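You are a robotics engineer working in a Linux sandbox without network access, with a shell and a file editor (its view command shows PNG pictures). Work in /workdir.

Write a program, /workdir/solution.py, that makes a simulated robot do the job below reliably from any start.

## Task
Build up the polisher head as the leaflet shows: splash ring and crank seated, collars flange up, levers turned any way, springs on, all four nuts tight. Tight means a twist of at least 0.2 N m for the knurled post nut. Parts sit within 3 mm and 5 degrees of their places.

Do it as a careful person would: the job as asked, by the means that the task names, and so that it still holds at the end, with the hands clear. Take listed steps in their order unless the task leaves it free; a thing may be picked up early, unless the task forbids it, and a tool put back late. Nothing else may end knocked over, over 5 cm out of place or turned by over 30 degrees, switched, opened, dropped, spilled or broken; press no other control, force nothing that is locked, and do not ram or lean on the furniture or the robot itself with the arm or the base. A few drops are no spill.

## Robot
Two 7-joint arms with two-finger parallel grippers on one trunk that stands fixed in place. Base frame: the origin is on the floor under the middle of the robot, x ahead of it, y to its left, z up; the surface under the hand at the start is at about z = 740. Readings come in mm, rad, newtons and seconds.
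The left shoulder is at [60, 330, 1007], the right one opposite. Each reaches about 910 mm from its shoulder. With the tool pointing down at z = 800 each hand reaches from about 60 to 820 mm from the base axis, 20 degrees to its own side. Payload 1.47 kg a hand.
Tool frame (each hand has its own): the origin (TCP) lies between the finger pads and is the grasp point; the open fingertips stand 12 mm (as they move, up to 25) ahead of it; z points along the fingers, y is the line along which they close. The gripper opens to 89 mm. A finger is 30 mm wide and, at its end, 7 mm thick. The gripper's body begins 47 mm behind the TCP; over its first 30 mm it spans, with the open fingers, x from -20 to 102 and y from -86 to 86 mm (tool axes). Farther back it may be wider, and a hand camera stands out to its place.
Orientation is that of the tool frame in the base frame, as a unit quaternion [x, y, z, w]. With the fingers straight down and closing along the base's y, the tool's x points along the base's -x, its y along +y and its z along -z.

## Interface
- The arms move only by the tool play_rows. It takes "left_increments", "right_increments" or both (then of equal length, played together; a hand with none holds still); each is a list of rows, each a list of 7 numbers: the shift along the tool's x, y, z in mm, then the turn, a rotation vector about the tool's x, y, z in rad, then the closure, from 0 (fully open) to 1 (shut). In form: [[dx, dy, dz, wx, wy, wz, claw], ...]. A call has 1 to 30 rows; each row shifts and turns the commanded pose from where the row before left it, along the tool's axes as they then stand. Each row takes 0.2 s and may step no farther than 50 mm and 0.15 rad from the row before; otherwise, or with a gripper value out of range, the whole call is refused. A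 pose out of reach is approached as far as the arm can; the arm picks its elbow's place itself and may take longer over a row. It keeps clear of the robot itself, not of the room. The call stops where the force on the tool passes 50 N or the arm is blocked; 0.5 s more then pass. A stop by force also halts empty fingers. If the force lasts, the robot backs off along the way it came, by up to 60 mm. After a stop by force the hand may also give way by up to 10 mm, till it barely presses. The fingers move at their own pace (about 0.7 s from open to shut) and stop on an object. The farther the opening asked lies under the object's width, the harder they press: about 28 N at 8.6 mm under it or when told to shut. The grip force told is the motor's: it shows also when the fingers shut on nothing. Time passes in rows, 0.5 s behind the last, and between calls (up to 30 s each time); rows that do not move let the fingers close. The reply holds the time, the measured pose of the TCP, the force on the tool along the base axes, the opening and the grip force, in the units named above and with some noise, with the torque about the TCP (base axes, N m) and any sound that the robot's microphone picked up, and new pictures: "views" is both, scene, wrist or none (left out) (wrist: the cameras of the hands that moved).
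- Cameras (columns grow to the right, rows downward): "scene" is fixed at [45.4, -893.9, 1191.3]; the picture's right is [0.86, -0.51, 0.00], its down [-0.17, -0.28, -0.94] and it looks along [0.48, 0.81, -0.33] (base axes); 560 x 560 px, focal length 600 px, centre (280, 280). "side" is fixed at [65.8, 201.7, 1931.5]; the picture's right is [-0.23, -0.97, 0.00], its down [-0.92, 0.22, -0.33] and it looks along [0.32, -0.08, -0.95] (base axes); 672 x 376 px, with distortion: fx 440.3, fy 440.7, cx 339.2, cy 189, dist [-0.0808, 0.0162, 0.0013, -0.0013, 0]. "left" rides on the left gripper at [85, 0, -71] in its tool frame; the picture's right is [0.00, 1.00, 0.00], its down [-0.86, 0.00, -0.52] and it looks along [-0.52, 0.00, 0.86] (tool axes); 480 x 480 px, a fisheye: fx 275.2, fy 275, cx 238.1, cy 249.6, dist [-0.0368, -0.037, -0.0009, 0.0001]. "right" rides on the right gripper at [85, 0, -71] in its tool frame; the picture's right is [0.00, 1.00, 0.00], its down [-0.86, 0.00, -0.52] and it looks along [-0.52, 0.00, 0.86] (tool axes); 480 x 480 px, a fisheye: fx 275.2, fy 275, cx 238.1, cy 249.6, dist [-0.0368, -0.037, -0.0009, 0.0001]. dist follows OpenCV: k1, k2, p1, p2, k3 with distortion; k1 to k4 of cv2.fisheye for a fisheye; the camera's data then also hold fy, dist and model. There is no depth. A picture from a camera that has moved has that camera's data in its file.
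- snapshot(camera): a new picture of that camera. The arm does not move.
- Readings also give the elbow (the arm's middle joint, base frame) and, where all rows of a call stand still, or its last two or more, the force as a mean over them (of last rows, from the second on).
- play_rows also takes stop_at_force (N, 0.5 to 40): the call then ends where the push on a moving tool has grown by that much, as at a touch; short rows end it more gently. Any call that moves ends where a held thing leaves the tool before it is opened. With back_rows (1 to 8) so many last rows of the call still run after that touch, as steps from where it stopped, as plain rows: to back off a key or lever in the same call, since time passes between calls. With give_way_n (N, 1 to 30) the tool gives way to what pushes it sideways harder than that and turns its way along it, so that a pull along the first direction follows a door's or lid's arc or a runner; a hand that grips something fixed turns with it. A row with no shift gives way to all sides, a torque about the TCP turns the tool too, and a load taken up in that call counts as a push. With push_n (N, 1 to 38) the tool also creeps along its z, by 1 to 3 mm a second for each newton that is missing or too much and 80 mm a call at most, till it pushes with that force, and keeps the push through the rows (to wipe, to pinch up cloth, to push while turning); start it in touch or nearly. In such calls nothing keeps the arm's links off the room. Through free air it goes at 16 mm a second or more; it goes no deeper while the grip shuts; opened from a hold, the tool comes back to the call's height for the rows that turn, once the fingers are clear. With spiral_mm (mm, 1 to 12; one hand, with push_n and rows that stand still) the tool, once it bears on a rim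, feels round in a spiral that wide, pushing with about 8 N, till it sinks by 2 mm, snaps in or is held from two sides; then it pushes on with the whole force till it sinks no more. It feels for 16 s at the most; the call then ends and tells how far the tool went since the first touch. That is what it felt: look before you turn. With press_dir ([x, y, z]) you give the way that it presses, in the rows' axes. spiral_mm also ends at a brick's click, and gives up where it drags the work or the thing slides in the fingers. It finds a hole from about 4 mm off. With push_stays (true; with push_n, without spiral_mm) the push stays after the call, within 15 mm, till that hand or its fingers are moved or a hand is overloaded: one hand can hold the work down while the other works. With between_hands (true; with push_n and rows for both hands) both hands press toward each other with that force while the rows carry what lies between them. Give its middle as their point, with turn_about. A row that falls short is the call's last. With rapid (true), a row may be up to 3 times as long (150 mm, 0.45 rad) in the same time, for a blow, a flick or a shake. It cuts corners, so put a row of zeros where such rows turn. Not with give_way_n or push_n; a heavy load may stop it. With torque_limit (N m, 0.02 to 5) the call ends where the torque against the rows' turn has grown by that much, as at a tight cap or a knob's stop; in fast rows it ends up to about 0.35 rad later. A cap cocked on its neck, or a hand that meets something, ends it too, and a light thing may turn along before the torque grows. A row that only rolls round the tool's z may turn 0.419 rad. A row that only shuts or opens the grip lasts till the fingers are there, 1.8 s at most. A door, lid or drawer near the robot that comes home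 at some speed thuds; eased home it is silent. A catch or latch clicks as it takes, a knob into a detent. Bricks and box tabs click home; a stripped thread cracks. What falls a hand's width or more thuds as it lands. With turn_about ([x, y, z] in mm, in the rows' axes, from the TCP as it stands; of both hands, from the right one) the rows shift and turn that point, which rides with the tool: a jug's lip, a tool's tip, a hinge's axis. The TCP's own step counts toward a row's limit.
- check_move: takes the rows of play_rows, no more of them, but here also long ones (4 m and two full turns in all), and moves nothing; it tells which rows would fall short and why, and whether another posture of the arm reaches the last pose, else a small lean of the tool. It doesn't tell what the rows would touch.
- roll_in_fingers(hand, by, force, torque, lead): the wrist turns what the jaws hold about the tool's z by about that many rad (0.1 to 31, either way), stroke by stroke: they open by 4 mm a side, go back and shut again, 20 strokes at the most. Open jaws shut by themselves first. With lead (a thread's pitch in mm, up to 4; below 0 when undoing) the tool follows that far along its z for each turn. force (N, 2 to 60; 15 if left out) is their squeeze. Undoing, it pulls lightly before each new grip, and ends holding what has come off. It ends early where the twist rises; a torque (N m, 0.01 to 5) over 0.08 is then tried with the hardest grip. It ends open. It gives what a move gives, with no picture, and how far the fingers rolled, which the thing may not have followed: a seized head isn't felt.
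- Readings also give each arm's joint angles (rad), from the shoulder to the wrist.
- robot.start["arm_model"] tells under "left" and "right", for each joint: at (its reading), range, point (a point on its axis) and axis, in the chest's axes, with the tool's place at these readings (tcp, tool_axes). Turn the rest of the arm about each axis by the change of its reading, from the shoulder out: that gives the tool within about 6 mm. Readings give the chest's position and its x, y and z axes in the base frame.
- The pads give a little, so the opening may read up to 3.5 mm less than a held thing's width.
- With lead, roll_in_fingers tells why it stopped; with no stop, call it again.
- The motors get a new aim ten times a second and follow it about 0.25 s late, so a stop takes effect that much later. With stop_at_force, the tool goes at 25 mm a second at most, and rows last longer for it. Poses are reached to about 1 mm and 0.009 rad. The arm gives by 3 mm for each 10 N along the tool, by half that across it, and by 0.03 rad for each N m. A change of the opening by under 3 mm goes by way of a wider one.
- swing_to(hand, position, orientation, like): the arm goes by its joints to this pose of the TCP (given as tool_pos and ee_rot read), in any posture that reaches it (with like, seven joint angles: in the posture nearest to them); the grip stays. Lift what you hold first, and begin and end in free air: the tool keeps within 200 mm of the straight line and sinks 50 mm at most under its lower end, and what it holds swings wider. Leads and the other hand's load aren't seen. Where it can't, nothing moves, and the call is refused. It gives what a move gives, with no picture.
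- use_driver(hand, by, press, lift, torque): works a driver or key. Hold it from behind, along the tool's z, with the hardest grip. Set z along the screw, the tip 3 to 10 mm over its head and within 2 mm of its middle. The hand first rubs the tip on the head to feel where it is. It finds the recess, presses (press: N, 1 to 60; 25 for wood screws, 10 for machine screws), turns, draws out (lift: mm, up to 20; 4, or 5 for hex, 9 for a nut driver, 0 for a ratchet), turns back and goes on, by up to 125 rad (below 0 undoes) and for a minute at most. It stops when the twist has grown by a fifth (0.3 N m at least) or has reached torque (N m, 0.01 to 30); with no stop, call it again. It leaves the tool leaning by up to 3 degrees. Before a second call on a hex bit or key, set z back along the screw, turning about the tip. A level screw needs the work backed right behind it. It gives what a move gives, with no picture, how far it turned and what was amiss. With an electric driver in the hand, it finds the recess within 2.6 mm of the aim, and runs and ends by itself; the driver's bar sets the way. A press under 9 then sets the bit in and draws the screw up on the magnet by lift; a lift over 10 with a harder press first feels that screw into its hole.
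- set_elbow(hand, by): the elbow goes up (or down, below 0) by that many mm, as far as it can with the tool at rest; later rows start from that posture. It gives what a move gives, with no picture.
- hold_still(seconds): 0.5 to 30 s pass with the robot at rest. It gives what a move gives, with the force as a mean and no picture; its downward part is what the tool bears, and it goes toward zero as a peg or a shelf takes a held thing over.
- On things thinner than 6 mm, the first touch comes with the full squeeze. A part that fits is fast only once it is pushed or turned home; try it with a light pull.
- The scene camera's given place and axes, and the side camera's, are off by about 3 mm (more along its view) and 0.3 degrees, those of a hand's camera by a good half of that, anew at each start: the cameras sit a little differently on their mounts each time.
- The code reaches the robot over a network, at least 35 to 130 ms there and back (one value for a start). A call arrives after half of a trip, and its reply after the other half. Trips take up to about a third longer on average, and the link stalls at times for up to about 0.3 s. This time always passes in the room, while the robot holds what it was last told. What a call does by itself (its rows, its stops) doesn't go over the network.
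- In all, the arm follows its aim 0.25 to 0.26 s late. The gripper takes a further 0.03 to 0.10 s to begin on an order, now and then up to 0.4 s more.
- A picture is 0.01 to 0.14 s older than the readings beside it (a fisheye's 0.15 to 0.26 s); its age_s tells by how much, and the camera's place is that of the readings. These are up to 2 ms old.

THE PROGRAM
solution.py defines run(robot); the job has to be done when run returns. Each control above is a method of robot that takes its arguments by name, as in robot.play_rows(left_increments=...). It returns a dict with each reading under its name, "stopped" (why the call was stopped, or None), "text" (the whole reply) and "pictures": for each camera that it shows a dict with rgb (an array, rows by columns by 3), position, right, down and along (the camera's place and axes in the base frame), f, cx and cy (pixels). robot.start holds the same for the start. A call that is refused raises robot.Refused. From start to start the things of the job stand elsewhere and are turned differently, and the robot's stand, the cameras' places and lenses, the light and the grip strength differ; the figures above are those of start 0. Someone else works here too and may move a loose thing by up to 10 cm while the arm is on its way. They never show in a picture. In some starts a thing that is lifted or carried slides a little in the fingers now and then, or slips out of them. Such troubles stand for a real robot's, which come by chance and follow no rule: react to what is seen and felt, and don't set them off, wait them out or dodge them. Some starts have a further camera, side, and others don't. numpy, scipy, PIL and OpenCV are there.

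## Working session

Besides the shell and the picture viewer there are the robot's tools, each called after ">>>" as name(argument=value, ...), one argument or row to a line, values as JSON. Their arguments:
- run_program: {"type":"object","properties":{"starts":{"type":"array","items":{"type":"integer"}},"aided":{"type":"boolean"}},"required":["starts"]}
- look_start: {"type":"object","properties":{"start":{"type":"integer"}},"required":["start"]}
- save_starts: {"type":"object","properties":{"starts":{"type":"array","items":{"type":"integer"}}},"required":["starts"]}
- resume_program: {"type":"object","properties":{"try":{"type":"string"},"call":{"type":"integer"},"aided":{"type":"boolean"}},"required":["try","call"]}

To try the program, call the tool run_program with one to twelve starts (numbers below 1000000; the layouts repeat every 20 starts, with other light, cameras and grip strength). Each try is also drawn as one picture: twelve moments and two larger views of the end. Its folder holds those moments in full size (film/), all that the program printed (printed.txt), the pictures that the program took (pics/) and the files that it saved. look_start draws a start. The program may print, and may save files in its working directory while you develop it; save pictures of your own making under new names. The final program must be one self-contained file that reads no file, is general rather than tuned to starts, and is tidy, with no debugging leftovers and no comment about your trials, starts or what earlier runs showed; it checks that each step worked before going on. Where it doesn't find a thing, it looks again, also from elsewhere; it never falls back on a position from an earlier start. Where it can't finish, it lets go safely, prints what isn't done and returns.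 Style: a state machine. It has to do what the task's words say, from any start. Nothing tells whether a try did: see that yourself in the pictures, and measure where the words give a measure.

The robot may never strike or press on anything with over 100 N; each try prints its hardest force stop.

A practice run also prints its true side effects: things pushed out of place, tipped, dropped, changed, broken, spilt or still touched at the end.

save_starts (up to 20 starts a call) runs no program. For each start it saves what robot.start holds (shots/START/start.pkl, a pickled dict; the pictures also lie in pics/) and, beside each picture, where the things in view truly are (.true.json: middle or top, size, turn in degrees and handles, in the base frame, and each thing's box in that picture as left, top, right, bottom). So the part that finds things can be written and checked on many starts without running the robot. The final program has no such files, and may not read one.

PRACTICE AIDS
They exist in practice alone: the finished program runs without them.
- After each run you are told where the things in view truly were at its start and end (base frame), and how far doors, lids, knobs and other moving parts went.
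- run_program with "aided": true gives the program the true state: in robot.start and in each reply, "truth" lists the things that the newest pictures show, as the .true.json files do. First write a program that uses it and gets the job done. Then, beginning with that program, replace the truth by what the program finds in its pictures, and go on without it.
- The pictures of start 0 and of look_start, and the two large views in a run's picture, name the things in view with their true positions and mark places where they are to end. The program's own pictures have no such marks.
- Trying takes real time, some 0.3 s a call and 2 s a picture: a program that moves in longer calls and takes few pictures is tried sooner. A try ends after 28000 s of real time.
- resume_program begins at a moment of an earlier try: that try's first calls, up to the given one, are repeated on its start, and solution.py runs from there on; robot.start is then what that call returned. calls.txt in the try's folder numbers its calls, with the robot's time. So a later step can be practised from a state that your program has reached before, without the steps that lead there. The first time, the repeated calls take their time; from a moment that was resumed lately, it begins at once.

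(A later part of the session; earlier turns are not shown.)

```bash
cd /workdir; cat src/h_job.py
```

```text
# ---------------------------------------------------------------- the job

SURVEY_HEIGHT = 1025.0
SURVEY = {"left": [(380, 500), (400, 180), (600, 400)], "right": [(380, -430), (400, -130), (600, -250)]}
PITCH, TIGHT = 1.25, 0.22        # the posts' thread (mm) and the twist that a nut has to bear (N m)
THREAD_RUN = 7.0                 # how far a nut goes down from where its thread takes
MIN_RUN, MAX_RUN = 25.0, 70.0    # the turn (rad) within which it has to come home
MAX_TROUBLES, MAX_SEARCHES, MAX_FAILURES, MAX_STEPS = 25, 4, 4, 600


@dataclass
class Thread:
    """A nut's way down its post."""

    start: float         # height of the hand where the thread took
    turned: float = 0.0
    tight: bool = False

    @property
    def height(self):
        return self.start - min(self.turned * PITCH / (2 * np.pi), THREAD_RUN)


class Job:
    """The state machine: each state is a method that returns the next one, or None at the end."""

    def __init__(self, robot):
        self.robot = robot
        self.arms = [Arm(robot, "right"), Arm(robot, "left")]
        self.arm = None          # the arm at work; the other one is parked
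        self.bench = None
        self.bare = []           # views of the plate with only the ring and the crank on it
        self.part = self.plan = None
        self.held = None         # the pose of the part in the tool's frame while it is in the fingers
        self.thread = None       # of the nut that is being run down
        self.searches = self.troubles = self.loose_nuts = 0
        self.seatings = self.put_offs = 0      # failed tries to seat the held part and to set it down

    def run(self):
        state = self.survey
        for _ in range(MAX_STEPS):
            try:
                state = state()
            except (Trouble, self.robot.Refused, ValueError, QhullError) as trouble:
                print(f"{state.__name__}: {trouble}")
                self.troubles += 1
                state = self.recover if self.troubles < MAX_TROUBLES + 4 else None
            if state is None:
                break
        self.finish()

    # Getting about.

    def use(self, arm):
        if self.arm and (self.arm is not arm or abs(arm.drift()) > MAX_DRIFT):
            self.park()
        self.arm = arm

    def park(self):
        self.travel(self.arm.parking())
        self.arm.straighten()

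    def travel(self, goal, look=False):
        """Takes the working hand up, over everything and down to the goal."""
        arm = self.arm
        if self.bench is None:
            return arm.move(goal, look=look)
        obstacles = self.bench.obstacles()
        if self.held:
            points = self.held.apply(self.part.kind.skin[0])
            boxes = np.concatenate([gripper_boxes(arm.gap), [[points.min(0), points.max(0)]]])
        else:
            boxes = np.concatenate([gripper_boxes(arm.gap), gripper_boxes(arm.OPEN * (1 - arm.claw))])
        for height, detour in itertools.product((0, 850, 890, 915, 940, 980, 1030, 1080), (False, True)):
            up, over = route = [arm.within_reach(pose.at_height(height)) if height > pose.p[2] else pose
                                for pose in (arm.pose, goal)]
            if detour:
                halfway = np.minimum((up.p + over.p) / 2, [self.bench.plate.p[0], np.inf, np.inf])
                route.insert(1, arm.swung(halfway, (arm.swing(up) + arm.swing(over)) / 2))
            poses = [route[0]] + [pose for a, b in zip(route, route[1:]) for pose in arm.path(a, b, 15.0, 0.15)]
            margin = np.clip(3 + max(flat_distance(up.p, over.p), abs(arm.swing(up) - arm.swing(over))) / 3, 3, 15)
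            if all(clearance(pose, boxes, obstacles, LOOSE_TOP) >= margin for pose in poses):
                break
        else:
            raise Trouble("there is no free way")
        if over is not goal:
            route.append(goal)
        return arm.move(*[pose for pose in route if pose is not arm.pose], look=look)

    def look_from(self, arm, pose):
        self.use(arm)
        arm.set_gap(arm.OPEN)
        return self.travel(pose, look=True)

    def lookouts(self, arm):
        """Poses high over the arm's side of the bench; each further search looks from other places."""
        shift = [(0, 0), (-70, -60), (-20, 70), (-100, 30)][(self.searches - 1) % 4]
        return [arm.swung([*spot, SURVEY_HEIGHT], max(-arm.side * heading(spot - arm.shoulder[:2]), 15))
                for spot in np.add(SURVEY[arm.name], shift)]

    def plate_views(self, yaws=(-90, 180, 90)):
        """Close views of the plate from several sides."""
        plate = self.bench.plate
        arm = min(self.arms, key=lambda arm: flat_distance(arm.shoulder, plate.p))
        poses = [facing_down([*plate.p[:2], 950], plate.yaw + yaw) for yaw in yaws]
        return [self.look_from(arm, pose) for pose in sorted(poses, key=arm.swing)]

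    # Finding things.

    def survey(self):
        """Calibrates the cameras and finds the fixtures and the parts."""
        self.searches += 1
        if self.searches > MAX_SEARCHES:
            return None
        self.arm = self.arms[1]
        self.park()
        views = []
        for arm in self.arms:
            arm.mount_error = np.zeros(3)
            seen = [self.look_from(arm, pose) for pose in self.lookouts(arm)]
            error, share = mount_error(seen)
            arm.mount_error = error * (share > 0.5)
            for view in seen:
                view.pose = view.pose.shifted(view.tool.R @ arm.mount_error)
            views += seen
        plate = find_plate(views)
        plate = plate and refine_plate(views, plate)
        if plate is None:
            print("the plate was not found")
            return self.survey
        chart = Chart(views, BENCH, ("grey", "mat"))
        self.bench = Bench(plate, find_strip(views), find_leaflet(chart, plate), find_outline(chart))
        while views:
            self.bench.update(views.pop())
        self.searches = 0
        return self.measure_plate

    def measure_plate(self):
        """Two close views from opposite sides, so that the camera's errors cancel."""
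        plate = refine_plate(self.plate_views((-90, 90)), self.bench.plate)
        if plate is None:
            raise Trouble("the plate is not where it seemed to be")
        self.bench.plate = plate
        return self.choose

    def note_plate(self):
        """Remembers how the plate looks before the small parts are carried over it."""
        self.bare = self.plate_views()
        return self.choose

    def search(self):
        """Looks for missing parts of the kind that is due, over the whole bench and into its nooks."""
        self.searches += 1
        if self.searches > MAX_SEARCHES:
            return None
        for arm in sorted(self.arms, key=lambda arm: arm is not self.arm):
            for pose in self.lookouts(arm) + sorted(filter(arm.reaches, self.bench.nooks()), key=arm.swing):
                view = self.look_from(arm, pose)
                self.bench.forget(view)
                self.bench.update(view)
                if self.candidates():
                    return self.choose
        return self.search_plate

    def search_plate(self):
        """Looks whether a part of the kind that is due has fallen on the plate."""
        bench, views = self.bench, self.plate_views()
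        bench.loose = [part for part in bench.loose if not bench.on_plate(part)]
        self.part = bench.keep(bench.find_on_plate(self.due(), views, self.bare), self.part)
        return self.approach if self.part else self.choose

    def due(self):
        return next((kind for kind in KINDS if self.bench.seats(kind)), None)

    def candidates(self):
        return [part for part in self.bench.loose if part.kind is self.due() and part.failures < MAX_FAILURES]

    def choose(self):
        """Takes the part next that can go to a seat most directly."""
        self.part = None
        if self.due() is None or self.troubles >= MAX_TROUBLES:
            return None
        if self.due() is COLLAR and not self.bare:
            return self.note_plate
        if not self.candidates():
            return self.search
        seats = self.bench.seats(self.due())

        def cost(part):
            arms = [arm for arm in self.arms if serves(arm, part.pose)]
            shares = [sum(serves(arm, seat) for arm in self.arms)
                      for seat in seats if any(serves(arm, seat) for arm in arms)]
            return part.failures, len(arms) + min(shares) if shares else 9, flat_distance(part.pose.p, self.arm.pose.p)

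        self.part = min(self.candidates(), key=cost)
        if self.part.inspected:
            return self.approach
        return self.search_plate if self.bench.on_plate(self.part) else self.inspect

    def stereo_poses(self, arm, part):
        """Two poses side by side from which a hand's camera has a free view of a part."""
        middle, fixtures, obstacles = part.points.mean(0), self.bench.fixture_points(), self.bench.obstacles()

        def pair(inward, height, swing):
            pose = arm.swung([*middle[:2], height], swing).shifted(inward * unit((arm.shoulder - middle) * [1, 1, 0]))
            return [arm.within_reach(pose @ Pose([0, y, 0])) for y in (-60, 60)]

        def free(pose):
            return (arm.reaches(pose) and clearance(pose, gripper_boxes(arm.OPEN), obstacles) > 15
                    and not hides(fixtures, pose.apply(CAMERA), part))

        best = 180 if self.bench.by_leaflet(middle) else arm.swing(arm.pose)   # steel does not show against the paper
        swings = sorted(range(30, 331, 30), key=lambda swing: abs(swing - best))
        heights = (950, 1000) if part.kind is RING else (905, 950, 1000)
        options = itertools.starmap(pair, itertools.product((0, 50, 100), heights, swings))
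        poses = next((poses for poses in options if all(map(free, poses))), pair(100, 1000, 30))
        return sorted(poses, key=lambda pose: flat_distance(pose.p, arm.pose.p))

    def inspect(self):
        """Two views from side by side tell how a part lies."""
        part = self.part
        over, at_hand = facing_down(part.points.mean(0), 0), self.arm if serves(self.arm, part.pose) else None
        arm = min(self.arms, key=lambda arm: arm.stretch(over) - 0.15 * (arm is at_hand))
        self.use(arm)
        views = [self.look_from(arm, pose) for pose in self.stereo_poses(arm, part)]
        self.part = self.bench.inspect(part, views[::-1])
        if self.part and self.part.kind is part.kind:
            return self.approach
        print(f"a {part.kind.name} is not where it seemed to be")
        self.troubles += 0.5
        self.bench.update(views[-1])
        return self.choose

    # Picking up.

    def approach(self):
        """Plans the move, goes over the part and measures it once more."""
        part = self.part
        self.plan = plan = Planner(self.bench, self.arms, part, self.use).plan()
        if plan is None:
            print(f"no way was found to pick up a {part.kind.name}")
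            part.failures += 1
            part.inspected = False
            return self.choose
        self.use(plan.arm)
        self.arm.set_gap(plan.opening)
        tool = part.pose @ plan.grip.pose
        self.bench.update(self.travel(hover_over(tool, plan.opening), look=True))
        if part not in self.bench.loose or not part.inspected:
            print(f"a {part.kind.name} is not where it was")
            self.troubles += 0.5
            return self.choose
        now = part.pose @ plan.grip.pose
        room = clearance(now, gripper_boxes(plan.opening), self.bench.obstacles(part))
        if np.linalg.norm(now.p - tool.p) > 8 or room < 0.3:
            part.failures += 0.5
            return self.approach
        return self.grasp

    def grasp(self):
        arm, part, plan = self.arm, self.part, self.plan
        tool = part.pose @ plan.grip.pose
        part.bad_grips += (tool.R,)
        arm.move(tool.backed(np.linalg.norm(arm.pose.p - tool.p)))
        if arm.feel(tool, step=5.0) and np.linalg.norm(arm.pose.p - tool.p) > 2.5:
            raise Trouble(f"the fingers met something on the way to a {part.kind.name}")
        arm.grip(0)
        if not self.holding():
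            raise Trouble(f"the fingers closed to {arm.gap} mm, not on a {part.kind.name}")
        self.held = arm.pose.inverse() @ part.pose
        self.held.p[1] = plan.grip.pose.inverse().p[1]
        self.bench.loose.remove(part)
        self.seatings, self.put_offs, part.bad_grips = 0, 0, ()
        # A ring may hang on a post.
        arm.move(arm.pose.shifted(22 * UP) if part.kind is RING else arm.pose.backed(22), step=8.0)
        if not self.holding():
            raise Trouble(f"the {part.kind.name} slipped")
        return self.turn_over if plan.taker else self.carry

    def holding(self):
        width = self.plan.grip.width
        return (width - 3.5 if self.plan.grip.square else 0.6 * width) < self.arm.gap < width + 3.5

    def turn_over(self):
        """Hands an upturned part to the other hand, which takes it by its top."""
        giver, plan = self.arm, self.plan
        taker, take = plan.taker.arm, plan.taker.grip
        self.park()
        try:
            giver.reach_across(plan.goal @ self.held.inverse())
            tool = giver.pose @ self.held @ take.pose
            taker.set_gap(plan.taker.opening)
            taker.reach_across(tool.backed(35))
            taker.feel(tool, step=5.0)
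            taker.grip(0)
            if abs(taker.gap - take.width) > 3.5:
                raise Trouble(f"the {taker.name} hand did not get hold of the {self.part.kind.name}")
            self.arm, self.plan, self.held = taker, plan.taker, take.pose.inverse()
        finally:
            empty = giver if self.arm is taker else taker
            empty.grip(max(plan.opening, plan.taker.opening))
            for arm in (empty, self.arm):
                if angle_between(arm.pose.R[:, 2], -UP) > 45:
                    arm.move(arm.pose.backed(50), step=15.0)
                arm.move(arm.parking())
                arm.straighten()
        return self.put_aside

    def put_aside(self):
        """Chooses a spot on the mat for the held part."""
        arm, plan = self.arm, self.plan
        self.use(arm)
        boxes, planner = gripper_boxes(plan.opening), Planner(self.bench, self.arms, self.part, self.use)
        goals = (goal for goal in planner.mat_places(arm, plan.grip) if arm.reaches(goal @ plan.grip.pose)
                 and clearance(goal @ plan.grip.pose, boxes, planner.obstacles, BENCH - 10) >= MIN_ROOM)
        self.plan = Plan(arm, plan.grip, plan.opening, next(goals, self.part.pose), False)
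        return self.carry

    def carry(self):
        """Takes the part over its goal and measures how it sits in the fingers."""
        arm, plan, kind = self.arm, self.plan, self.part.kind
        lift = entry_height(kind) - plan.goal.p[2] if plan.seats else 45
        view = self.travel((plan.goal @ self.held.inverse()).shifted(lift * UP), look=True)
        if not self.holding():
            raise Trouble(f"the {kind.name} slipped")
        self.measure_hold(view)
        if plan.seats:
            return self.seat
        self.bench.update(view, Part(kind, arm.pose @ self.held))
        if not self.put_offs and self.bench.room_for(Part(kind, plan.goal)) < 5:
            self.put_offs += 1
            return self.put_aside
        return self.set_down

    def measure_hold(self, view):
        """Corrects the part's pose in the fingers if the picture shows that it has slid down or tipped."""
        kind, expected, axes = self.part.kind, view.tool @ self.held, view.tool.R
        matcher = part_matcher(kind, view, expected)
        near, near_score = refine([matcher], expected, [0.4, 0.4, 0.4, 0, 0, 5 * kind.keyed], axes, stiffness=3.0)
        sigma = {RING: [0, 0.4, 3, 0, 0, 0], SPRING: [0, 0.4, 3, 1.5, 0, 0], NUT: [0, 0.4, 3, 1.5, 0, 0]}.get(
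            kind, [0, 0.4, 3, 1.5, 5, 5 * kind.keyed]) if self.plan.grip.square else [1, 1, 3, 6, 10, 3]
        starts = [expected, expected.shifted(-5 * UP)]
        if kind is CRANK:
            starts += [expected @ Pose(R=turn("z", yaw)) for yaw in (-90, -60, -30, 30, 60, 90)]
        fits = [refine([matcher], start, sigma, axes, stiffness=2.0, rounds=18) for start in starts]
        slid, slid_score = max(fits, key=lambda fit: fit[1])
        if slid_score > 1.15 * near_score + 10 or self.seatings:
            expected = slid
        elif kind is CRANK:
            expected = Pose(expected.p, near.R)
        self.held = view.tool.inverse() @ expected

    # Putting down.

    def above_goal(self):
        """How far the held part is above its goal."""
        return (self.arm.pose @ self.held).p[2] - self.plan.goal.p[2]

    def is_down(self):
        """Whether the held part is so far into its place that nothing can hold it up any more."""
        return self.above_goal() < {RING: 3.0, CRANK: 3.0, NUT: THREAD_RUN + 3.0}.get(self.part.kind, 8.0)

    def seat(self):
        """Lowers the part into its place by touch."""
        arm, plan, kind = self.arm, self.plan, self.part.kind
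        if kind is not CRANK:
            carried = (arm.pose @ self.held).R
            plan.goal = Pose(plan.goal.p, tipped(carried[:, 2], UP) @ carried)
        start, over = arm.pose, (plan.goal @ self.held.inverse()).at_height(arm.pose.p[2])
        arm.move(over)
        foot = self.held.apply([0, 0, -kind.height])
        arm.home_in(Pose(over.apply(foot) - arm.pose.R @ foot, arm.pose.R))
        arm.feel(arm.pose.shifted(-(self.above_goal() + 4) * UP))
        for angle in (0.15, -0.3, 0.15) if kind is CRANK and self.seatings else ():
            if not self.is_down():
                arm.play([[0, 0, 0, 0, 0, angle / 12, arm.claw]] * 12, push_n=8, torque_limit=0.15)
        height = np.inf
        while self.holding() and not self.is_down() and arm.pose.p[2] < height - 3.5:
            height = arm.pose.p[2]
            arm.play([arm.still()] * 2, push_n=9, spiral_mm=2.5 + 0.8 * self.seatings)
        if not self.holding():
            self.held = None
            raise Trouble(f"the {kind.name} slipped")
        if not self.is_down():
            self.seatings += 1
            if self.seatings > 3:
                raise Trouble(f"the {kind.name} does not go into its place")
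            arm.move(arm.pose.at_height(start.p[2]), step=5.0)
            return self.carry
        if kind is not NUT:
            return self.let_go
        taken = self.above_goal() > THREAD_RUN / 3
        self.held, self.thread = None, Thread(arm.pose.p[2])
        return self.run_down if taken else self.pull_nut

    def wind_back(self):
        """Turns the open hand back for a new stroke and centres it on the nut."""
        arm = self.arm
        arm.grip(self.plan.opening)
        arm.roll(-arm.roll_room(-1))
        arm.move(facing_down([*self.plan.goal.p[:2], self.thread.height], lean_and_yaw(arm.pose.R)[1]))

    def run_down(self):
        """Spins the nut down its thread with long strokes of the wrist."""
        arm, thread = self.arm, self.thread
        while thread.turned < MAX_RUN:
            arm.grip(0)
            if not self.holding():
                self.thread = None
                raise Trouble("the nut did not stay on its post")
            angle, before = max(arm.roll_room(1), 0.1), arm.wrist
            stopped = arm.roll(angle, angle * PITCH / (2 * np.pi) + (thread.turned < 6), torque_limit=0.16)
            thread.turned += abs(arm.wrist - before) + 0.1
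            self.wind_back()
            if stopped and thread.turned > MIN_RUN:
                break
        return self.tighten

    def tighten(self):
        """Turns the nut with the hardest grip as far as the fingers hold, and makes sure that it bears the twist."""
        arm = self.arm
        for torque in (2 * TIGHT, TIGHT, TIGHT, TIGHT):
            arm.read(self.robot.roll_in_fingers(hand=arm.name, by=1.5, torque=torque, lead=PITCH))
            if "torque asked" in (arm.reply["stopped"] or ""):
                self.thread.tight = True
                return self.let_go
            self.wind_back()
        return self.run_down if self.thread.turned < MAX_RUN else self.pull_nut

    def pull_nut(self):
        """Tries a doubtful nut with a light pull. One that comes off is upside down and has slid over the thread."""
        arm = self.arm
        arm.grip(0)
        down = arm.pose
        if arm.feel(down.shifted(25 * UP)):
            arm.move(down, step=3.0)
            return self.run_down if self.thread.turned < MAX_RUN else self.let_go
        self.held, self.thread = down.inverse() @ turned_over(NUT, self.plan.goal), None
        self.plan.grip = Grip(self.held.inverse(), NUT.width, False)
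        raise Trouble("the nut is upside down")

    def return_to_nut(self):
        """Comes back, with the arm set straight, to a nut that is on its post but not tight."""
        arm, thread = self.arm, self.thread
        self.park()
        arm.set_gap(self.plan.opening)
        self.travel(arm.swung([*self.plan.goal.p[:2], thread.height + 30], 180))
        arm.feel(arm.pose.at_height(thread.height))
        return self.run_down

    def let_go(self):
        """Opens the fingers, draws back and sees, or else feels, that the part stays in its place."""
        arm, part, thread = self.arm, self.part, self.thread
        arm.grip(self.plan.opening)
        self.held = self.thread = None
        down, picked, part.pose = arm.pose, part.pose, self.plan.goal
        clear = down.at_height(max(down.p[2] + 30, POST_TIP + 40 if part.kind.count == 4 else 0))
        if not shows(arm.move(clear, step=15.0, look=True), part):
            arm.feel(down, step=5.0)
            arm.grip(0)
            there = self.holding() and arm.pose.p[2] < down.p[2] + 3
            if there and part.kind is RING and self.seatings < 2:
                # Feeling at the rim does not tell whether the far side is down.
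                self.held, self.seatings, part.pose = self.plan.grip.pose.inverse(), self.seatings + 1, picked
                return self.carry
            arm.grip(self.plan.opening)
            arm.move(clear, step=15.0)
            if not there:
                raise Trouble(f"the {part.kind.name} did not stay in its place")
        self.bench.placed.append(part)
        self.loose_nuts += bool(thread and not thread.tight)
        print(f"the {part.kind.name} is in place")
        self.searches = 0
        return self.choose

    def set_down(self):
        """Stands the part on the mat, for another grip or for the other arm."""
        arm, part, plan = self.arm, self.part, self.plan
        gap = release_gap(plan.grip, plan.opening)
        to_mat = Part(part.kind, arm.pose @ self.held).points[:, 2].min() - BENCH
        down = min(to_mat + 2, clearance(arm.pose, gripper_boxes(gap)) - MIN_ROOM)
        end = arm.pose.shifted(-down * UP)
        if not arm.feel(end.shifted(6 * UP), step=5.0):
            arm.feel(end, force=3.0, step=1.5)
        if arm.pose.p[2] > end.p[2] + 8 + 10 * self.put_offs:
            self.put_offs += 1
            raise Trouble("the spot on the mat is not free")
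        pose = arm.pose @ self.held
        arm.grip(gap)
        self.held = None
        if pose.tilt < 60:
            pose = Pose(pose.p, tipped(pose.R @ turn("y", part.kind.rests[0][1])[2], UP) @ pose.R)
        part.pose = self.bench.settled(part.kind, pose, 10.0)
        part.seen_from, part.inspected = np.inf, False
        part.failures += 0.5
        self.bench.loose.append(part)
        arm.move(hover_over(arm.pose, gap), step=8.0)
        return self.choose

    # When something goes wrong.

    def recover(self):
        """Frees the hand and takes up the job again."""
        arm, part = self.arm, self.part
        if self.bench is None:
            return self.survey
        arm.play([arm.still()] * 3)
        if self.held and arm.gap > 5:
            if not self.holding():   # it has slid down and is caught by a narrower piece
                self.held = self.held.shifted([0, 0, part.kind.depth + 8])
                self.plan.grip = Grip(self.held.inverse(), arm.gap, False)
            self.lift(entry_height(part.kind) + 20)
            return self.put_aside
        self.held = None
        if part:
            part.failures += 1
            part.inspected = False
        if arm.pose.p[2] < POST_TIP + 40:
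            arm.grip(max(arm.gap, self.plan.opening if self.plan else 0))
            arm.play(arm.rows([hover_over(arm.pose, arm.gap)], 10.0))
        self.lift(930)
        if self.thread:
            return self.return_to_nut
        arm.set_gap(arm.OPEN)
        swing = np.clip(arm.swing(arm.pose), 30, 330)
        lookouts = [arm.within_reach(arm.swung([*arm.pose.p[:2], 960], swing)), arm.swung(arm.easy + 980 * UP, swing)]
        lookout = next((pose for pose in lookouts if arm.can_follow([pose])), arm.parking())
        self.bench.update(arm.move(lookout, look=True))
        return self.choose

    def lift(self, height):
        """Takes the hand up: straight if the arm can, else aslant toward where it moves freely."""
        arm = self.arm
        up = arm.pose.at_height(max(arm.pose.p[2], height))
        goals = [arm.within_reach(up.shifted(by * unit((arm.easy - up.p) * [1, 1, 0]))) for by in (0, 50, 120, 200)]
        arm.feel(next((goal for goal in goals if arm.can_follow([goal])), up), force=12.0, step=5.0)

    def finish(self):
        """Puts down what is still held, takes the hands clear and reports."""
        arm = self.arm
        try:
            if self.held and self.holding():
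                arm.feel(arm.pose.at_height(BENCH + 25))
                arm.grip(self.plan.opening)
                self.held = None
            self.park()
        except (Trouble, self.robot.Refused) as trouble:
            print(f"finish: {trouble}")
        left = ["everything"] if self.bench is None else [
            f"{len(self.bench.seats(kind))} x {kind.name} to put on" for kind in KINDS if self.bench.seats(kind)]
        left += [f"{self.loose_nuts} x nut to tighten"] * bool(self.loose_nuts)
        print("not done: " + ", ".join(left) if left else "the polisher head is built up")


def run(robot):
    Job(robot).run()
```

```bash
cd /workdir; cat dev/t43.py; cat dev/x7.py; cat dev/x6.py; cat dev/off.py; cat dev/hooks.py; ls runs runs/029* | head -80; nproc
```

```text
from off import *
import time
for s in range(140,152):
    C,B=hlog(29,s); b=hbench(B,999)
    V=[hview(c) for c in C if c['state']=='plate' and c['reply']['pictures']]
    V0=[hview(c) for c in C if c['state']=='bare' and c['reply']['pictures']]
    T=[t for c in C if c['state'] in('plate','wide') for t in c['reply'].get('truth',[]) if 'splash' in t['name']][-1]
    for name,vs in (('drop',V),('drop',V),('bare',V0)):
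        t=time.time(); ms=[Matcher(RING, v, v.evidence("dark", b.mat_in(v)), b.plate.p) for v in vs]
        p=locate_ring(ms,b.plate.p,203.)
        print(s,name,p.apply([0,0,-8])-T['centre'] if name=='drop' else p.p,'tilt %.1f'%p.tilt,T['tilt'],np.array([m.agreement(p) for m in ms]).ravel(),np.array([m.sharpness(p) for m in ms]),'%.1fs'%(time.time()-t))

# ---- data: let the ring fall over the plate, then look (dev only)
_X = dict(armed=False)
_carry, _play = Job.carry, Arm.play
def _carry2(self):
    _X["armed"], _X["job"] = True, self
    try: _carry(self)
    except Trouble: pass
    arm = self.arm; arm.play([arm.still()] * 10); self.held = None
    self.lift(960); _S["state"] = "after"
    arm.set_gap(89); arm.move(arm.pose.shifted(5 * UP), look=True)
    self.bench.loose = [p for p in self.bench.loose if p.kind is not RING]
    _S["state"] = "plate"; self.plate_views()
    _S["state"] = "wide"
    for pose in self.lookouts(self.arms[1]): self.look_from(self.arms[1], pose)
_carry2.__name__ = "carry"
def _play2(self, rows, look=False, **options):
    if not _X["armed"] or options: return _play(self, rows, look, **options)
    _X["armed"] = False
    plate, poses = _X["job"].bench.plate, [self.pose]
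    for r in rows: poses.append(poses[-1] @ Pose(r[:3], Rotation.from_rotvec(r[3:6]).as_matrix()))
    d = [np.abs(plate.local((p @ _X["job"].held).p)[:2]).max() for p in poses]
    want = _X["rng"].uniform(10, 200)
    k = next(i for i in range(len(d)) if d[i] < want)
    claw = float(np.clip(1 - (self.gap + 14) / self.OPEN, 0, 1))
    _play(self, [r if i < k - 2 else r[:6] + [claw] for i, r in enumerate(rows[:k + 3])])
    print("DROP", want, (poses[k] @ _X["job"].held).p)
    return "dropped"
Job.carry, Arm.play = _carry2, _play2
def _measure(self):
    r = _mp(self); _S["state"] = "bare"; self.plate_views(); return r
_mp = Job.measure_plate; Job.measure_plate = _measure
_run0 = run
def run(robot):
    _X["rng"] = np.random.default_rng(int(abs(robot.start["left_tool_pos"][0] * 10)))
    _run0(robot)

# ---- stress: let parts fall while they are carried (dev only)
_X = dict(rng=None, left=None, count={})
_carry, _play = Job.carry, Arm.play
def _carry2(self):
    k = (self.part.kind.name, len(self.bench.placed)); n = _X["count"].get(k, 0)
    _X["left"] = None
    if n == 0 and _X["rng"].random() < (0.8 if self.part.kind in (NUT, CRANK) else 0.5) or n == 1 and _X["rng"].random() < 0.1:
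        _X["left"], _X["job"], _X["key"] = int(_X["rng"].integers(2, 20)), self, k
    try: return _carry(self)
    finally: _X["left"] = None
_carry2.__name__ = "carry"
def _play2(self, rows, look=False, **options):
    k = _X["left"]
    if k is None or options: return _play(self, rows, look, **options)
    _X["left"] = None
    plate, poses = _X["job"].bench.plate, [self.pose]
    for r in rows: poses.append(poses[-1] @ Pose(r[:3], Rotation.from_rotvec(r[3:6]).as_matrix()))
    k = min(k, len(rows) - 3, 25)
    far = lambda i: np.abs(plate.local((poses[min(i, len(poses) - 1)] @ _X["job"].held).p)[:2]).max() > _OFF + _X["job"].part.kind.radius
    over = [i for i in range(2, min(len(rows) - 3, 26)) if np.abs(plate.local((poses[i] @ _X["job"].held).p)[:2]).max() < 85]
    if over and _X["job"].part.kind is not RING and _X["rng"].random() < 0.6: k = over[0] + 1
    else:
        while k > 0 and not (far(k) and far(k + 1)): k -= 1
    if k <= 0: return _play(self, rows, look, **options)
    _X["count"][_X["key"]] = _X["count"].get(_X["key"], 0) + 1
    claw = float(np.clip(1 - (self.gap + 25) / self.OPEN, 0, 1))
    _play(self, [r if i < k - 1 else r[:6] + [claw] for i, r in enumerate(rows[:k + 3])])
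    self.grip(0)
    print("DROP", _X["job"].part.kind.name, poses[k].p)
    return "dropped"
_OFF = 125
Job.carry, Arm.play = _carry2, _play2
def _run_down(self):
    self.arm.grip(0); self.arm.roll(min(self.arm.roll_room(1), 3.0), 1.5); self.thread.tight = True
    self.part.pose = self.part.pose.shifted(6 * UP)
    return self.let_go
Job.run_down = _run_down
MAX_TROUBLES, MAX_SEARCHES = 70, 2
_run0 = run
def run(robot):
    _X["rng"] = np.random.default_rng(int(abs(robot.start["left_tool_pos"][0] * 10)))
    _run0(robot)
import sys;sys.path.insert(0,'/workdir')
from main import *
import pickle,json,glob
np.set_printoptions(precision=2,suppress=True,linewidth=200)
def tool(l,h): return Pose(l[h+'_tool_pos'],Rotation.from_quat(l[h+'_ee_rot']).as_matrix())
def mkview(l,h,e=(0,0,0)): return View(l['pictures'][h],tool(l,h),l[h+'_finger_gap'],np.array(e,float))
def start(s): return pickle.load(open(f'/workdir/shots/{s}/start.pkl','rb'))
def runlog(n): return pickle.load(open(glob.glob(f'/workdir/runs/{n:03d}_*')[0]+'/log.pkl','rb'))
def save(n,rgb): cv2.imwrite('/workdir/view/'+n,np.clip(rgb,0,255).astype(np.uint8)[...,::-1])
def grid(ims,cols):
    H=max(i.shape[0] for i in ims);W=max(i.shape[1] for i in ims)
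    ims=[cv2.copyMakeBorder(np.clip(i,0,255).astype(np.uint8),0,H-i.shape[0],0,W-i.shape[1],0) for i in ims]
    while len(ims)%cols: ims.append(ims[0]*0)
    return np.vstack([np.hstack(ims[i:i+cols]) for i in range(0,len(ims),cols)])
def classes(v):
    c=v.colours;o=np.zeros(v.rgb.shape)
    for k,col in dict(mat=(0,70,0),steel=(230,230,230),wood=(160,80,30),brass=(255,230,0),blue=(0,80,255),black=(-80,-200,-60)).items(): o+=c[k][...,None]*col
    return o
def rlog(n,s): return pickle.load(open(f'/workdir/runs/{n:03d}_start{s}/log.pkl','rb'))
def truths(L):
    T={}
    for t,h,l in L:
        for th in l.get('truth',[]): T[(th['name'],tuple(th['centre']))]=th
    return list(T.values())
CEN={'splash ring':(0,0,-8),'crank':(0,0,-1.5),'collar':(0,0,-15),'lever':(17,3,-5.8),'spring':(0,0,-9),'nut':(0,0,-8)}
def report(parts,T):
    for p in sorted(parts,key=lambda p:KINDS.index(p.kind)):
        c=p.pose.apply(CEN[p.kind.name]); th=min(T,key=lambda t:np.linalg.norm(c-t['centre']))
        d=c-th['centre']
        print('%-7s'%p.kind.name[-6:],c,'r%.0f'%p.seen_from,'tilt %.0f'%p.pose.tilt, ('err',d,'tilt',th['tilt'],'dyaw %.1f'%wrap(p.pose.yaw-th['yaw']) if p.kind.keyed else '',th['name'][-6:]) if np.linalg.norm(d)<25 else '-')
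def draw(im,v,part,f=1,o=(0,0),col=(255,0,0)):
    m=Matcher(part.kind,v,None,part.pose.p); uv,_,w=m.outline(part.pose.p[None],part.pose.R[None])
    for u in uv[0][w[0]>0.05]: cv2.circle(im,tuple(int(round(c)) for c in (u-o+.5)*f-.5),max(0,int(f//4)),col,-1)
def crop(v,part,n=110,f=2.4,text=''):
    c=np.round(v.project(part.points.mean(0))).astype(int); o=c-n//2
    im=np.pad(v.rgb,((300,300),(300,300),(0,0)))[o[1]+300:o[1]+300+n,o[0]+300:o[0]+300+n]
    im=cv2.resize(im,None,fx=f,fy=f,interpolation=cv2.INTER_CUBIC); draw(im,v,part,f,o)
    cv2.putText(im,text,(3,15),0,0.5,(255,255,0),1); return im
def mkbench(vs):
    p=find_plate(vs);p=refine_plate(vs,p);ch=Chart(vs,BENCH,('grey','mat'))
    return Bench(p,find_strip(vs),find_leaflet(ch,p),find_outline(ch))
def hlog(n,s):
    """new-format log: (calls, benches)"""
    C=[];B=[]
    with open(f'/workdir/runs/{n:03d}_start{s}/log.pkl','rb') as f:
        while True:
            try: d=pickle.load(f)
            except Exception: break
            (B if 'bench' in d else C).append(d)
    return C,B
def hview(d,err=None):
    h=d['hand'];r=dict(d['reply']);p=r['pictures'][h]
    r['pictures']={h:dict(p,rgb=cv2.imdecode(p['rgb'],1))}
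    return mkview(r,h,d['err'][h] if err is None else err)
KN={k.name:k for k in KINDS}
def hbench(B,n):
    d=[b for b in B if b['n']<=n][-1]['bench'];P=lambda q:q and Pose(*q)
    b=Bench(P(d['plate']),P(d['strip']),P(d['leaflet']),d['outline'])
    b.loose=[Part(KN[k],P(q)) for k,q in d['loose']];b.placed=[Part(KN[k],P(q)) for k,q in d['placed']]
    return b
def pics(C,state=None,kind=None): return [d for d in C if d['reply']['pictures'] and state in(None,d['state']) and kind in(None,d['kind'])]
class FakeRobot:
    Refused=ValueError
    def __init__(s,st): s.start=st
    def check_move(s,**k): return {}


# ==== development hooks ====
import pickle as _pk, time as _tm, traceback as _tb, resource as _rs
np.set_printoptions(precision=1, suppress=True, linewidth=200)
_T = open("trace.txt", "w", buffering=1); _L = open("log.pkl", "wb"); _S = dict(clock=0.0, state="", n=0)
def _t(*a): __builtins__["print"](*a, file=_T) if isinstance(__builtins__, dict) else __builtins__.print(*a, file=_T)
def print(*a): _t("  !!", *a)
class _Proxy:
    def __init__(s, r): s.r = r; s.start = r.start; s.Refused = r.Refused; s.job = None
    def __getattr__(s, name):
        def call(**k):
            rep = getattr(s.r, name)(**k); _S["n"] += 1
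            d = {a: b for a, b in rep.items() if a not in ("pictures",)}
            d["pictures"] = {c: dict(p, rgb=cv2.imencode(".png", p["rgb"])[1]) for c, p in (rep.get("pictures") or {}).items()}
            j = s.job; h = k.get("hand") or next((a[:-11] for a in k if a.endswith("_increments")), j.arm and j.arm.name)
            _pk.dump(dict(n=_S["n"], state=_S["state"], name=name, args=k, reply=d, hand=h, kind=j.part and j.part.kind.name,
                          err={a.name: a.mount_error for a in j.arms}, held=j.held and (j.held.p, j.held.R), part=j.part and (j.part.pose.p, j.part.pose.R)), _L); _L.flush()
            if name == "check_move":
                if any("short" in a for a in rep): _t("    check:", rep["text"].replace("\n", " ")[:200])
                return rep
            _S["clock"] = rep["clock"]
            opts = {a: b for a, b in k.items() if "incre" not in a and a not in ("views", "hand", "position", "orientation", "like")}
            _t(f"    {_S['n']} {rep['clock']:.0f}s {h[0]}{"" if name == "play_rows" else " " + name} n{len(k.get(h + '_increments', []))}", opts or "", rep[h + "_tool_pos"], "F", rep[h + "_wrist_force"], "Tz", rep[h + "_wrist_torque"][2],
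               "g", rep[h + "_finger_gap"], "j1 %.1f j7 %.1f" % tuple(rep[h + "_joint angles"][::6]), "PIC" if d["pictures"] else "", (rep["stopped"] or "")[:150])
            return rep
        return call
def _wrap(name):
    f = getattr(Job, name)
    def g(self):
        _S["state"] = name; c = _tm.process_time()
        p = self.part
        _t(f"{name} {_S['clock']:.0f}s", p.kind.name + f" {p.pose.p} tilt {p.pose.tilt:.0f} yaw {p.pose.yaw:.0f} f{p.failures}" if p and name != "choose" else "")
        if name == "choose" and self.bench:
            b = self.bench; pose = lambda q: q and (q.p, q.R)
            _pk.dump(dict(n=_S["n"], bench=dict(plate=pose(b.plate), strip=pose(b.strip), leaflet=pose(b.leaflet), outline=b.outline,
                     loose=[(q.kind.name, pose(q.pose)) for q in b.loose], placed=[(q.kind.name, pose(q.pose)) for q in b.placed])), _L)
        try: r = f(self)
        except (ValueError, QhullError): _t("  !! EXC", _tb.format_exc()); raise
        if name == "approach" and self.plan:
            q = self.plan; _t("  plan", q.arm.name, "seat" if q.seats else "MAT", q.goal.p, "tilt %.0f" % q.goal.tilt, "open", q.opening, "square", q.grip.square)
        if name == "carry" and self.held:
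            n = self.plan.grip.pose.inverse(); _t("  held", self.held.p, "d", self.held.p - n.p, Rotation.from_matrix(self.held.R @ n.R.T).as_rotvec(degrees=True))
        if name in ("survey", "measure_plate") and self.bench:
            b = self.bench; _t("  plate", b.plate.p.round(2).tolist(), "%.2f" % b.plate.yaw, [a.mount_error for a in self.arms], [sum(q.kind is k for q in b.loose) for k in KINDS])
        if _tm.process_time() - c > 2: _t("  cpu %.1f" % (_tm.process_time() - c))
        return r
    g.__name__ = name; setattr(Job, name, g)
for _n in "survey measure_plate note_plate search search_plate choose inspect approach grasp turn_over put_aside carry seat run_down tighten pull_nut return_to_nut let_go set_down recover".split() + globals().get("_MORE", []):
    if hasattr(Job, _n): _wrap(_n)
def run(robot):
    t = _tm.time(); p = _Proxy(robot); p.job = Job(p)
    try: p.job.run()
    except Exception: _t(_tb.format_exc()); raise
    finally: _t("real %.0f cpu %.0f mem %d" % (_tm.time() - t, _tm.process_time(), _rs.getrusage(_rs.RUSAGE_SELF).ru_maxrss / 1000))
runs:
002_start1
003_start0
004_start0
005_start0
006_start0
007_start0
008_start0
009_start0
010_start10
010_start13
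010_start18
011_start0
012_start0
012_start1
012_start4
013_start0
013_start4
014_start10
014_start12
014_start13
014_start15
014_start18
014_start2
014_start3
014_start5
014_start6
014_start7
015_start18
016_start1
016_start4
017_start14
017_start9
018_start14
018_start8
019_start14
019_start8
022_start20
022_start21
022_start24
022_start25
022_start26
022_start27
022_start28
022_start29
022_start34
022_start37
023_start11
023_start15
023_start16
023_start40
023_start42
023_start44
023_start45
023_start46
023_start47
023_start48
023_start52
023_start58
024_start60
024_start61
024_start62
024_start63
024_start64
024_start65
024_start66
024_start67
024_start69
024_start70
024_start73
024_start75
025_start80
025_start81
025_start83
025_start84
025_start85
025_start86
025_start87
025_start89
025_start90
2
```

```bash
cd /workdir; cat dev/t19.py; for r in 026 028; do python3 dev/t19.py $r; done 2>&1 | head -60
```

```text
from off import *
np.set_printoptions(precision=0,suppress=True,linewidth=200)
import glob
for f in sorted(glob.glob('/workdir/runs/01[3-9]_start*')+glob.glob('/workdir/runs/0[2-9]*_start*')):
    n=int(f.split('/')[-1][:3]);s=int(f.split('start')[-1])
    if len(sys.argv)>1 and n!=int(sys.argv[1]): continue
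    try: C,B=hlog(n,s)
    except Exception: continue
    C=[d for d in C if d['name']!='check_move']
    for i,d in enumerate(C):
        if 'left the tool' in (d['reply'].get('stopped') or ''):
            h=d['hand'];r=d['reply'];j=max(k for k in range(i) if C[k]['state']=='grasp' and C[k-1]['state']=='grasp' and C[k-1]['reply'][h+'_finger_force']<10)
            g=C[j]['reply']
            nxt=next((e for e in C[i+1:] if e['reply']['pictures']),None)
            T=[t for t in (nxt['reply'].get('truth',[]) if nxt else []) if d['kind'] in t['name'] and np.hypot(*(np.array(t['centre'][:2])-r[h+'_tool_pos'][:2]))<130]
            print(n,s,d['n'],d['kind'],'gap',g[h+'_finger_gap'],'pick',np.array(g[h+'_tool_pos']),'stop',np.array(r[h+'_tool_pos']),'dt %.1f'%(r['clock']-g['clock']),[(t['centre'],t['tilt']) for t in T])
26 106 32 crank gap 55.2 pick [352. 626. 769.] stop [358. 591. 892.] dt 3.9 []
26 109 35 crank gap 56.1 pick [416. 427. 767.] stop [431. 307. 850.] dt 3.3 []
26 109 75 collar gap 32.6 pick [332. 406. 783.] stop [515.  -4. 938.] dt 5.6 []
26 109 413 nut gap 27.1 pick [ 417. -571.  768.] stop [ 407. -426.  915.] dt 4.0 []
26 115 340 nut gap 26.7 pick [ 423. -433.  767.] stop [ 469. -190.  914.] dt 4.7 []
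26 119 22 splash ring gap 6.1 pick [519. 223. 769.] stop [514. 173. 915.] dt 3.5 []
26 119 106 collar gap 31.9 pick [339. 153. 783.] stop [350.  79. 941.] dt 3.7 []
26 119 280 spring gap 20.2 pick [ 655. -372.  767.] stop [ 601. -124.  913.] dt 4.7 []
28 122 307 nut gap 27.0 pick [ 458. -309.  767.] stop [ 506. -180.  915.] dt 4.1 []
28 122 321 nut gap 26.7 pick [ 459. -312.  769.] stop [ 463. -313.  794.] dt 2.3 []
28 125 236 spring gap 19.9 pick [597.  70. 768.] stop [548.  36. 915.] dt 3.6 []
28 132 465 nut gap 26.8 pick [ 408. -239.  767.] stop [336. -10. 916.] dt 4.5 []
28 133 83 collar gap 32.1 pick [304. 398. 782.] stop [305. 345. 941.] dt 3.7 []
28 133 98 collar gap 26.0 pick [408. 323. 775.] stop [ 420.  300. 1000.] dt 8.3 []
28 133 162 collar gap 32.8 pick [509. 389. 784.] stop [482. 360. 941.] dt 3.5 []
28 136 190 lever gap 22.4 pick [ 366. -223.  771.] stop [ 362. -226.  792.] dt 2.3 []
28 136 206 lever gap 22.6 pick [ 365. -224.  771.] stop [ 362. -204.  917.] dt 3.6 []
28 136 362 nut gap 26.1 pick [ 469. -387.  766.] stop [ 469. -378.  915.] dt 3.5 []
```

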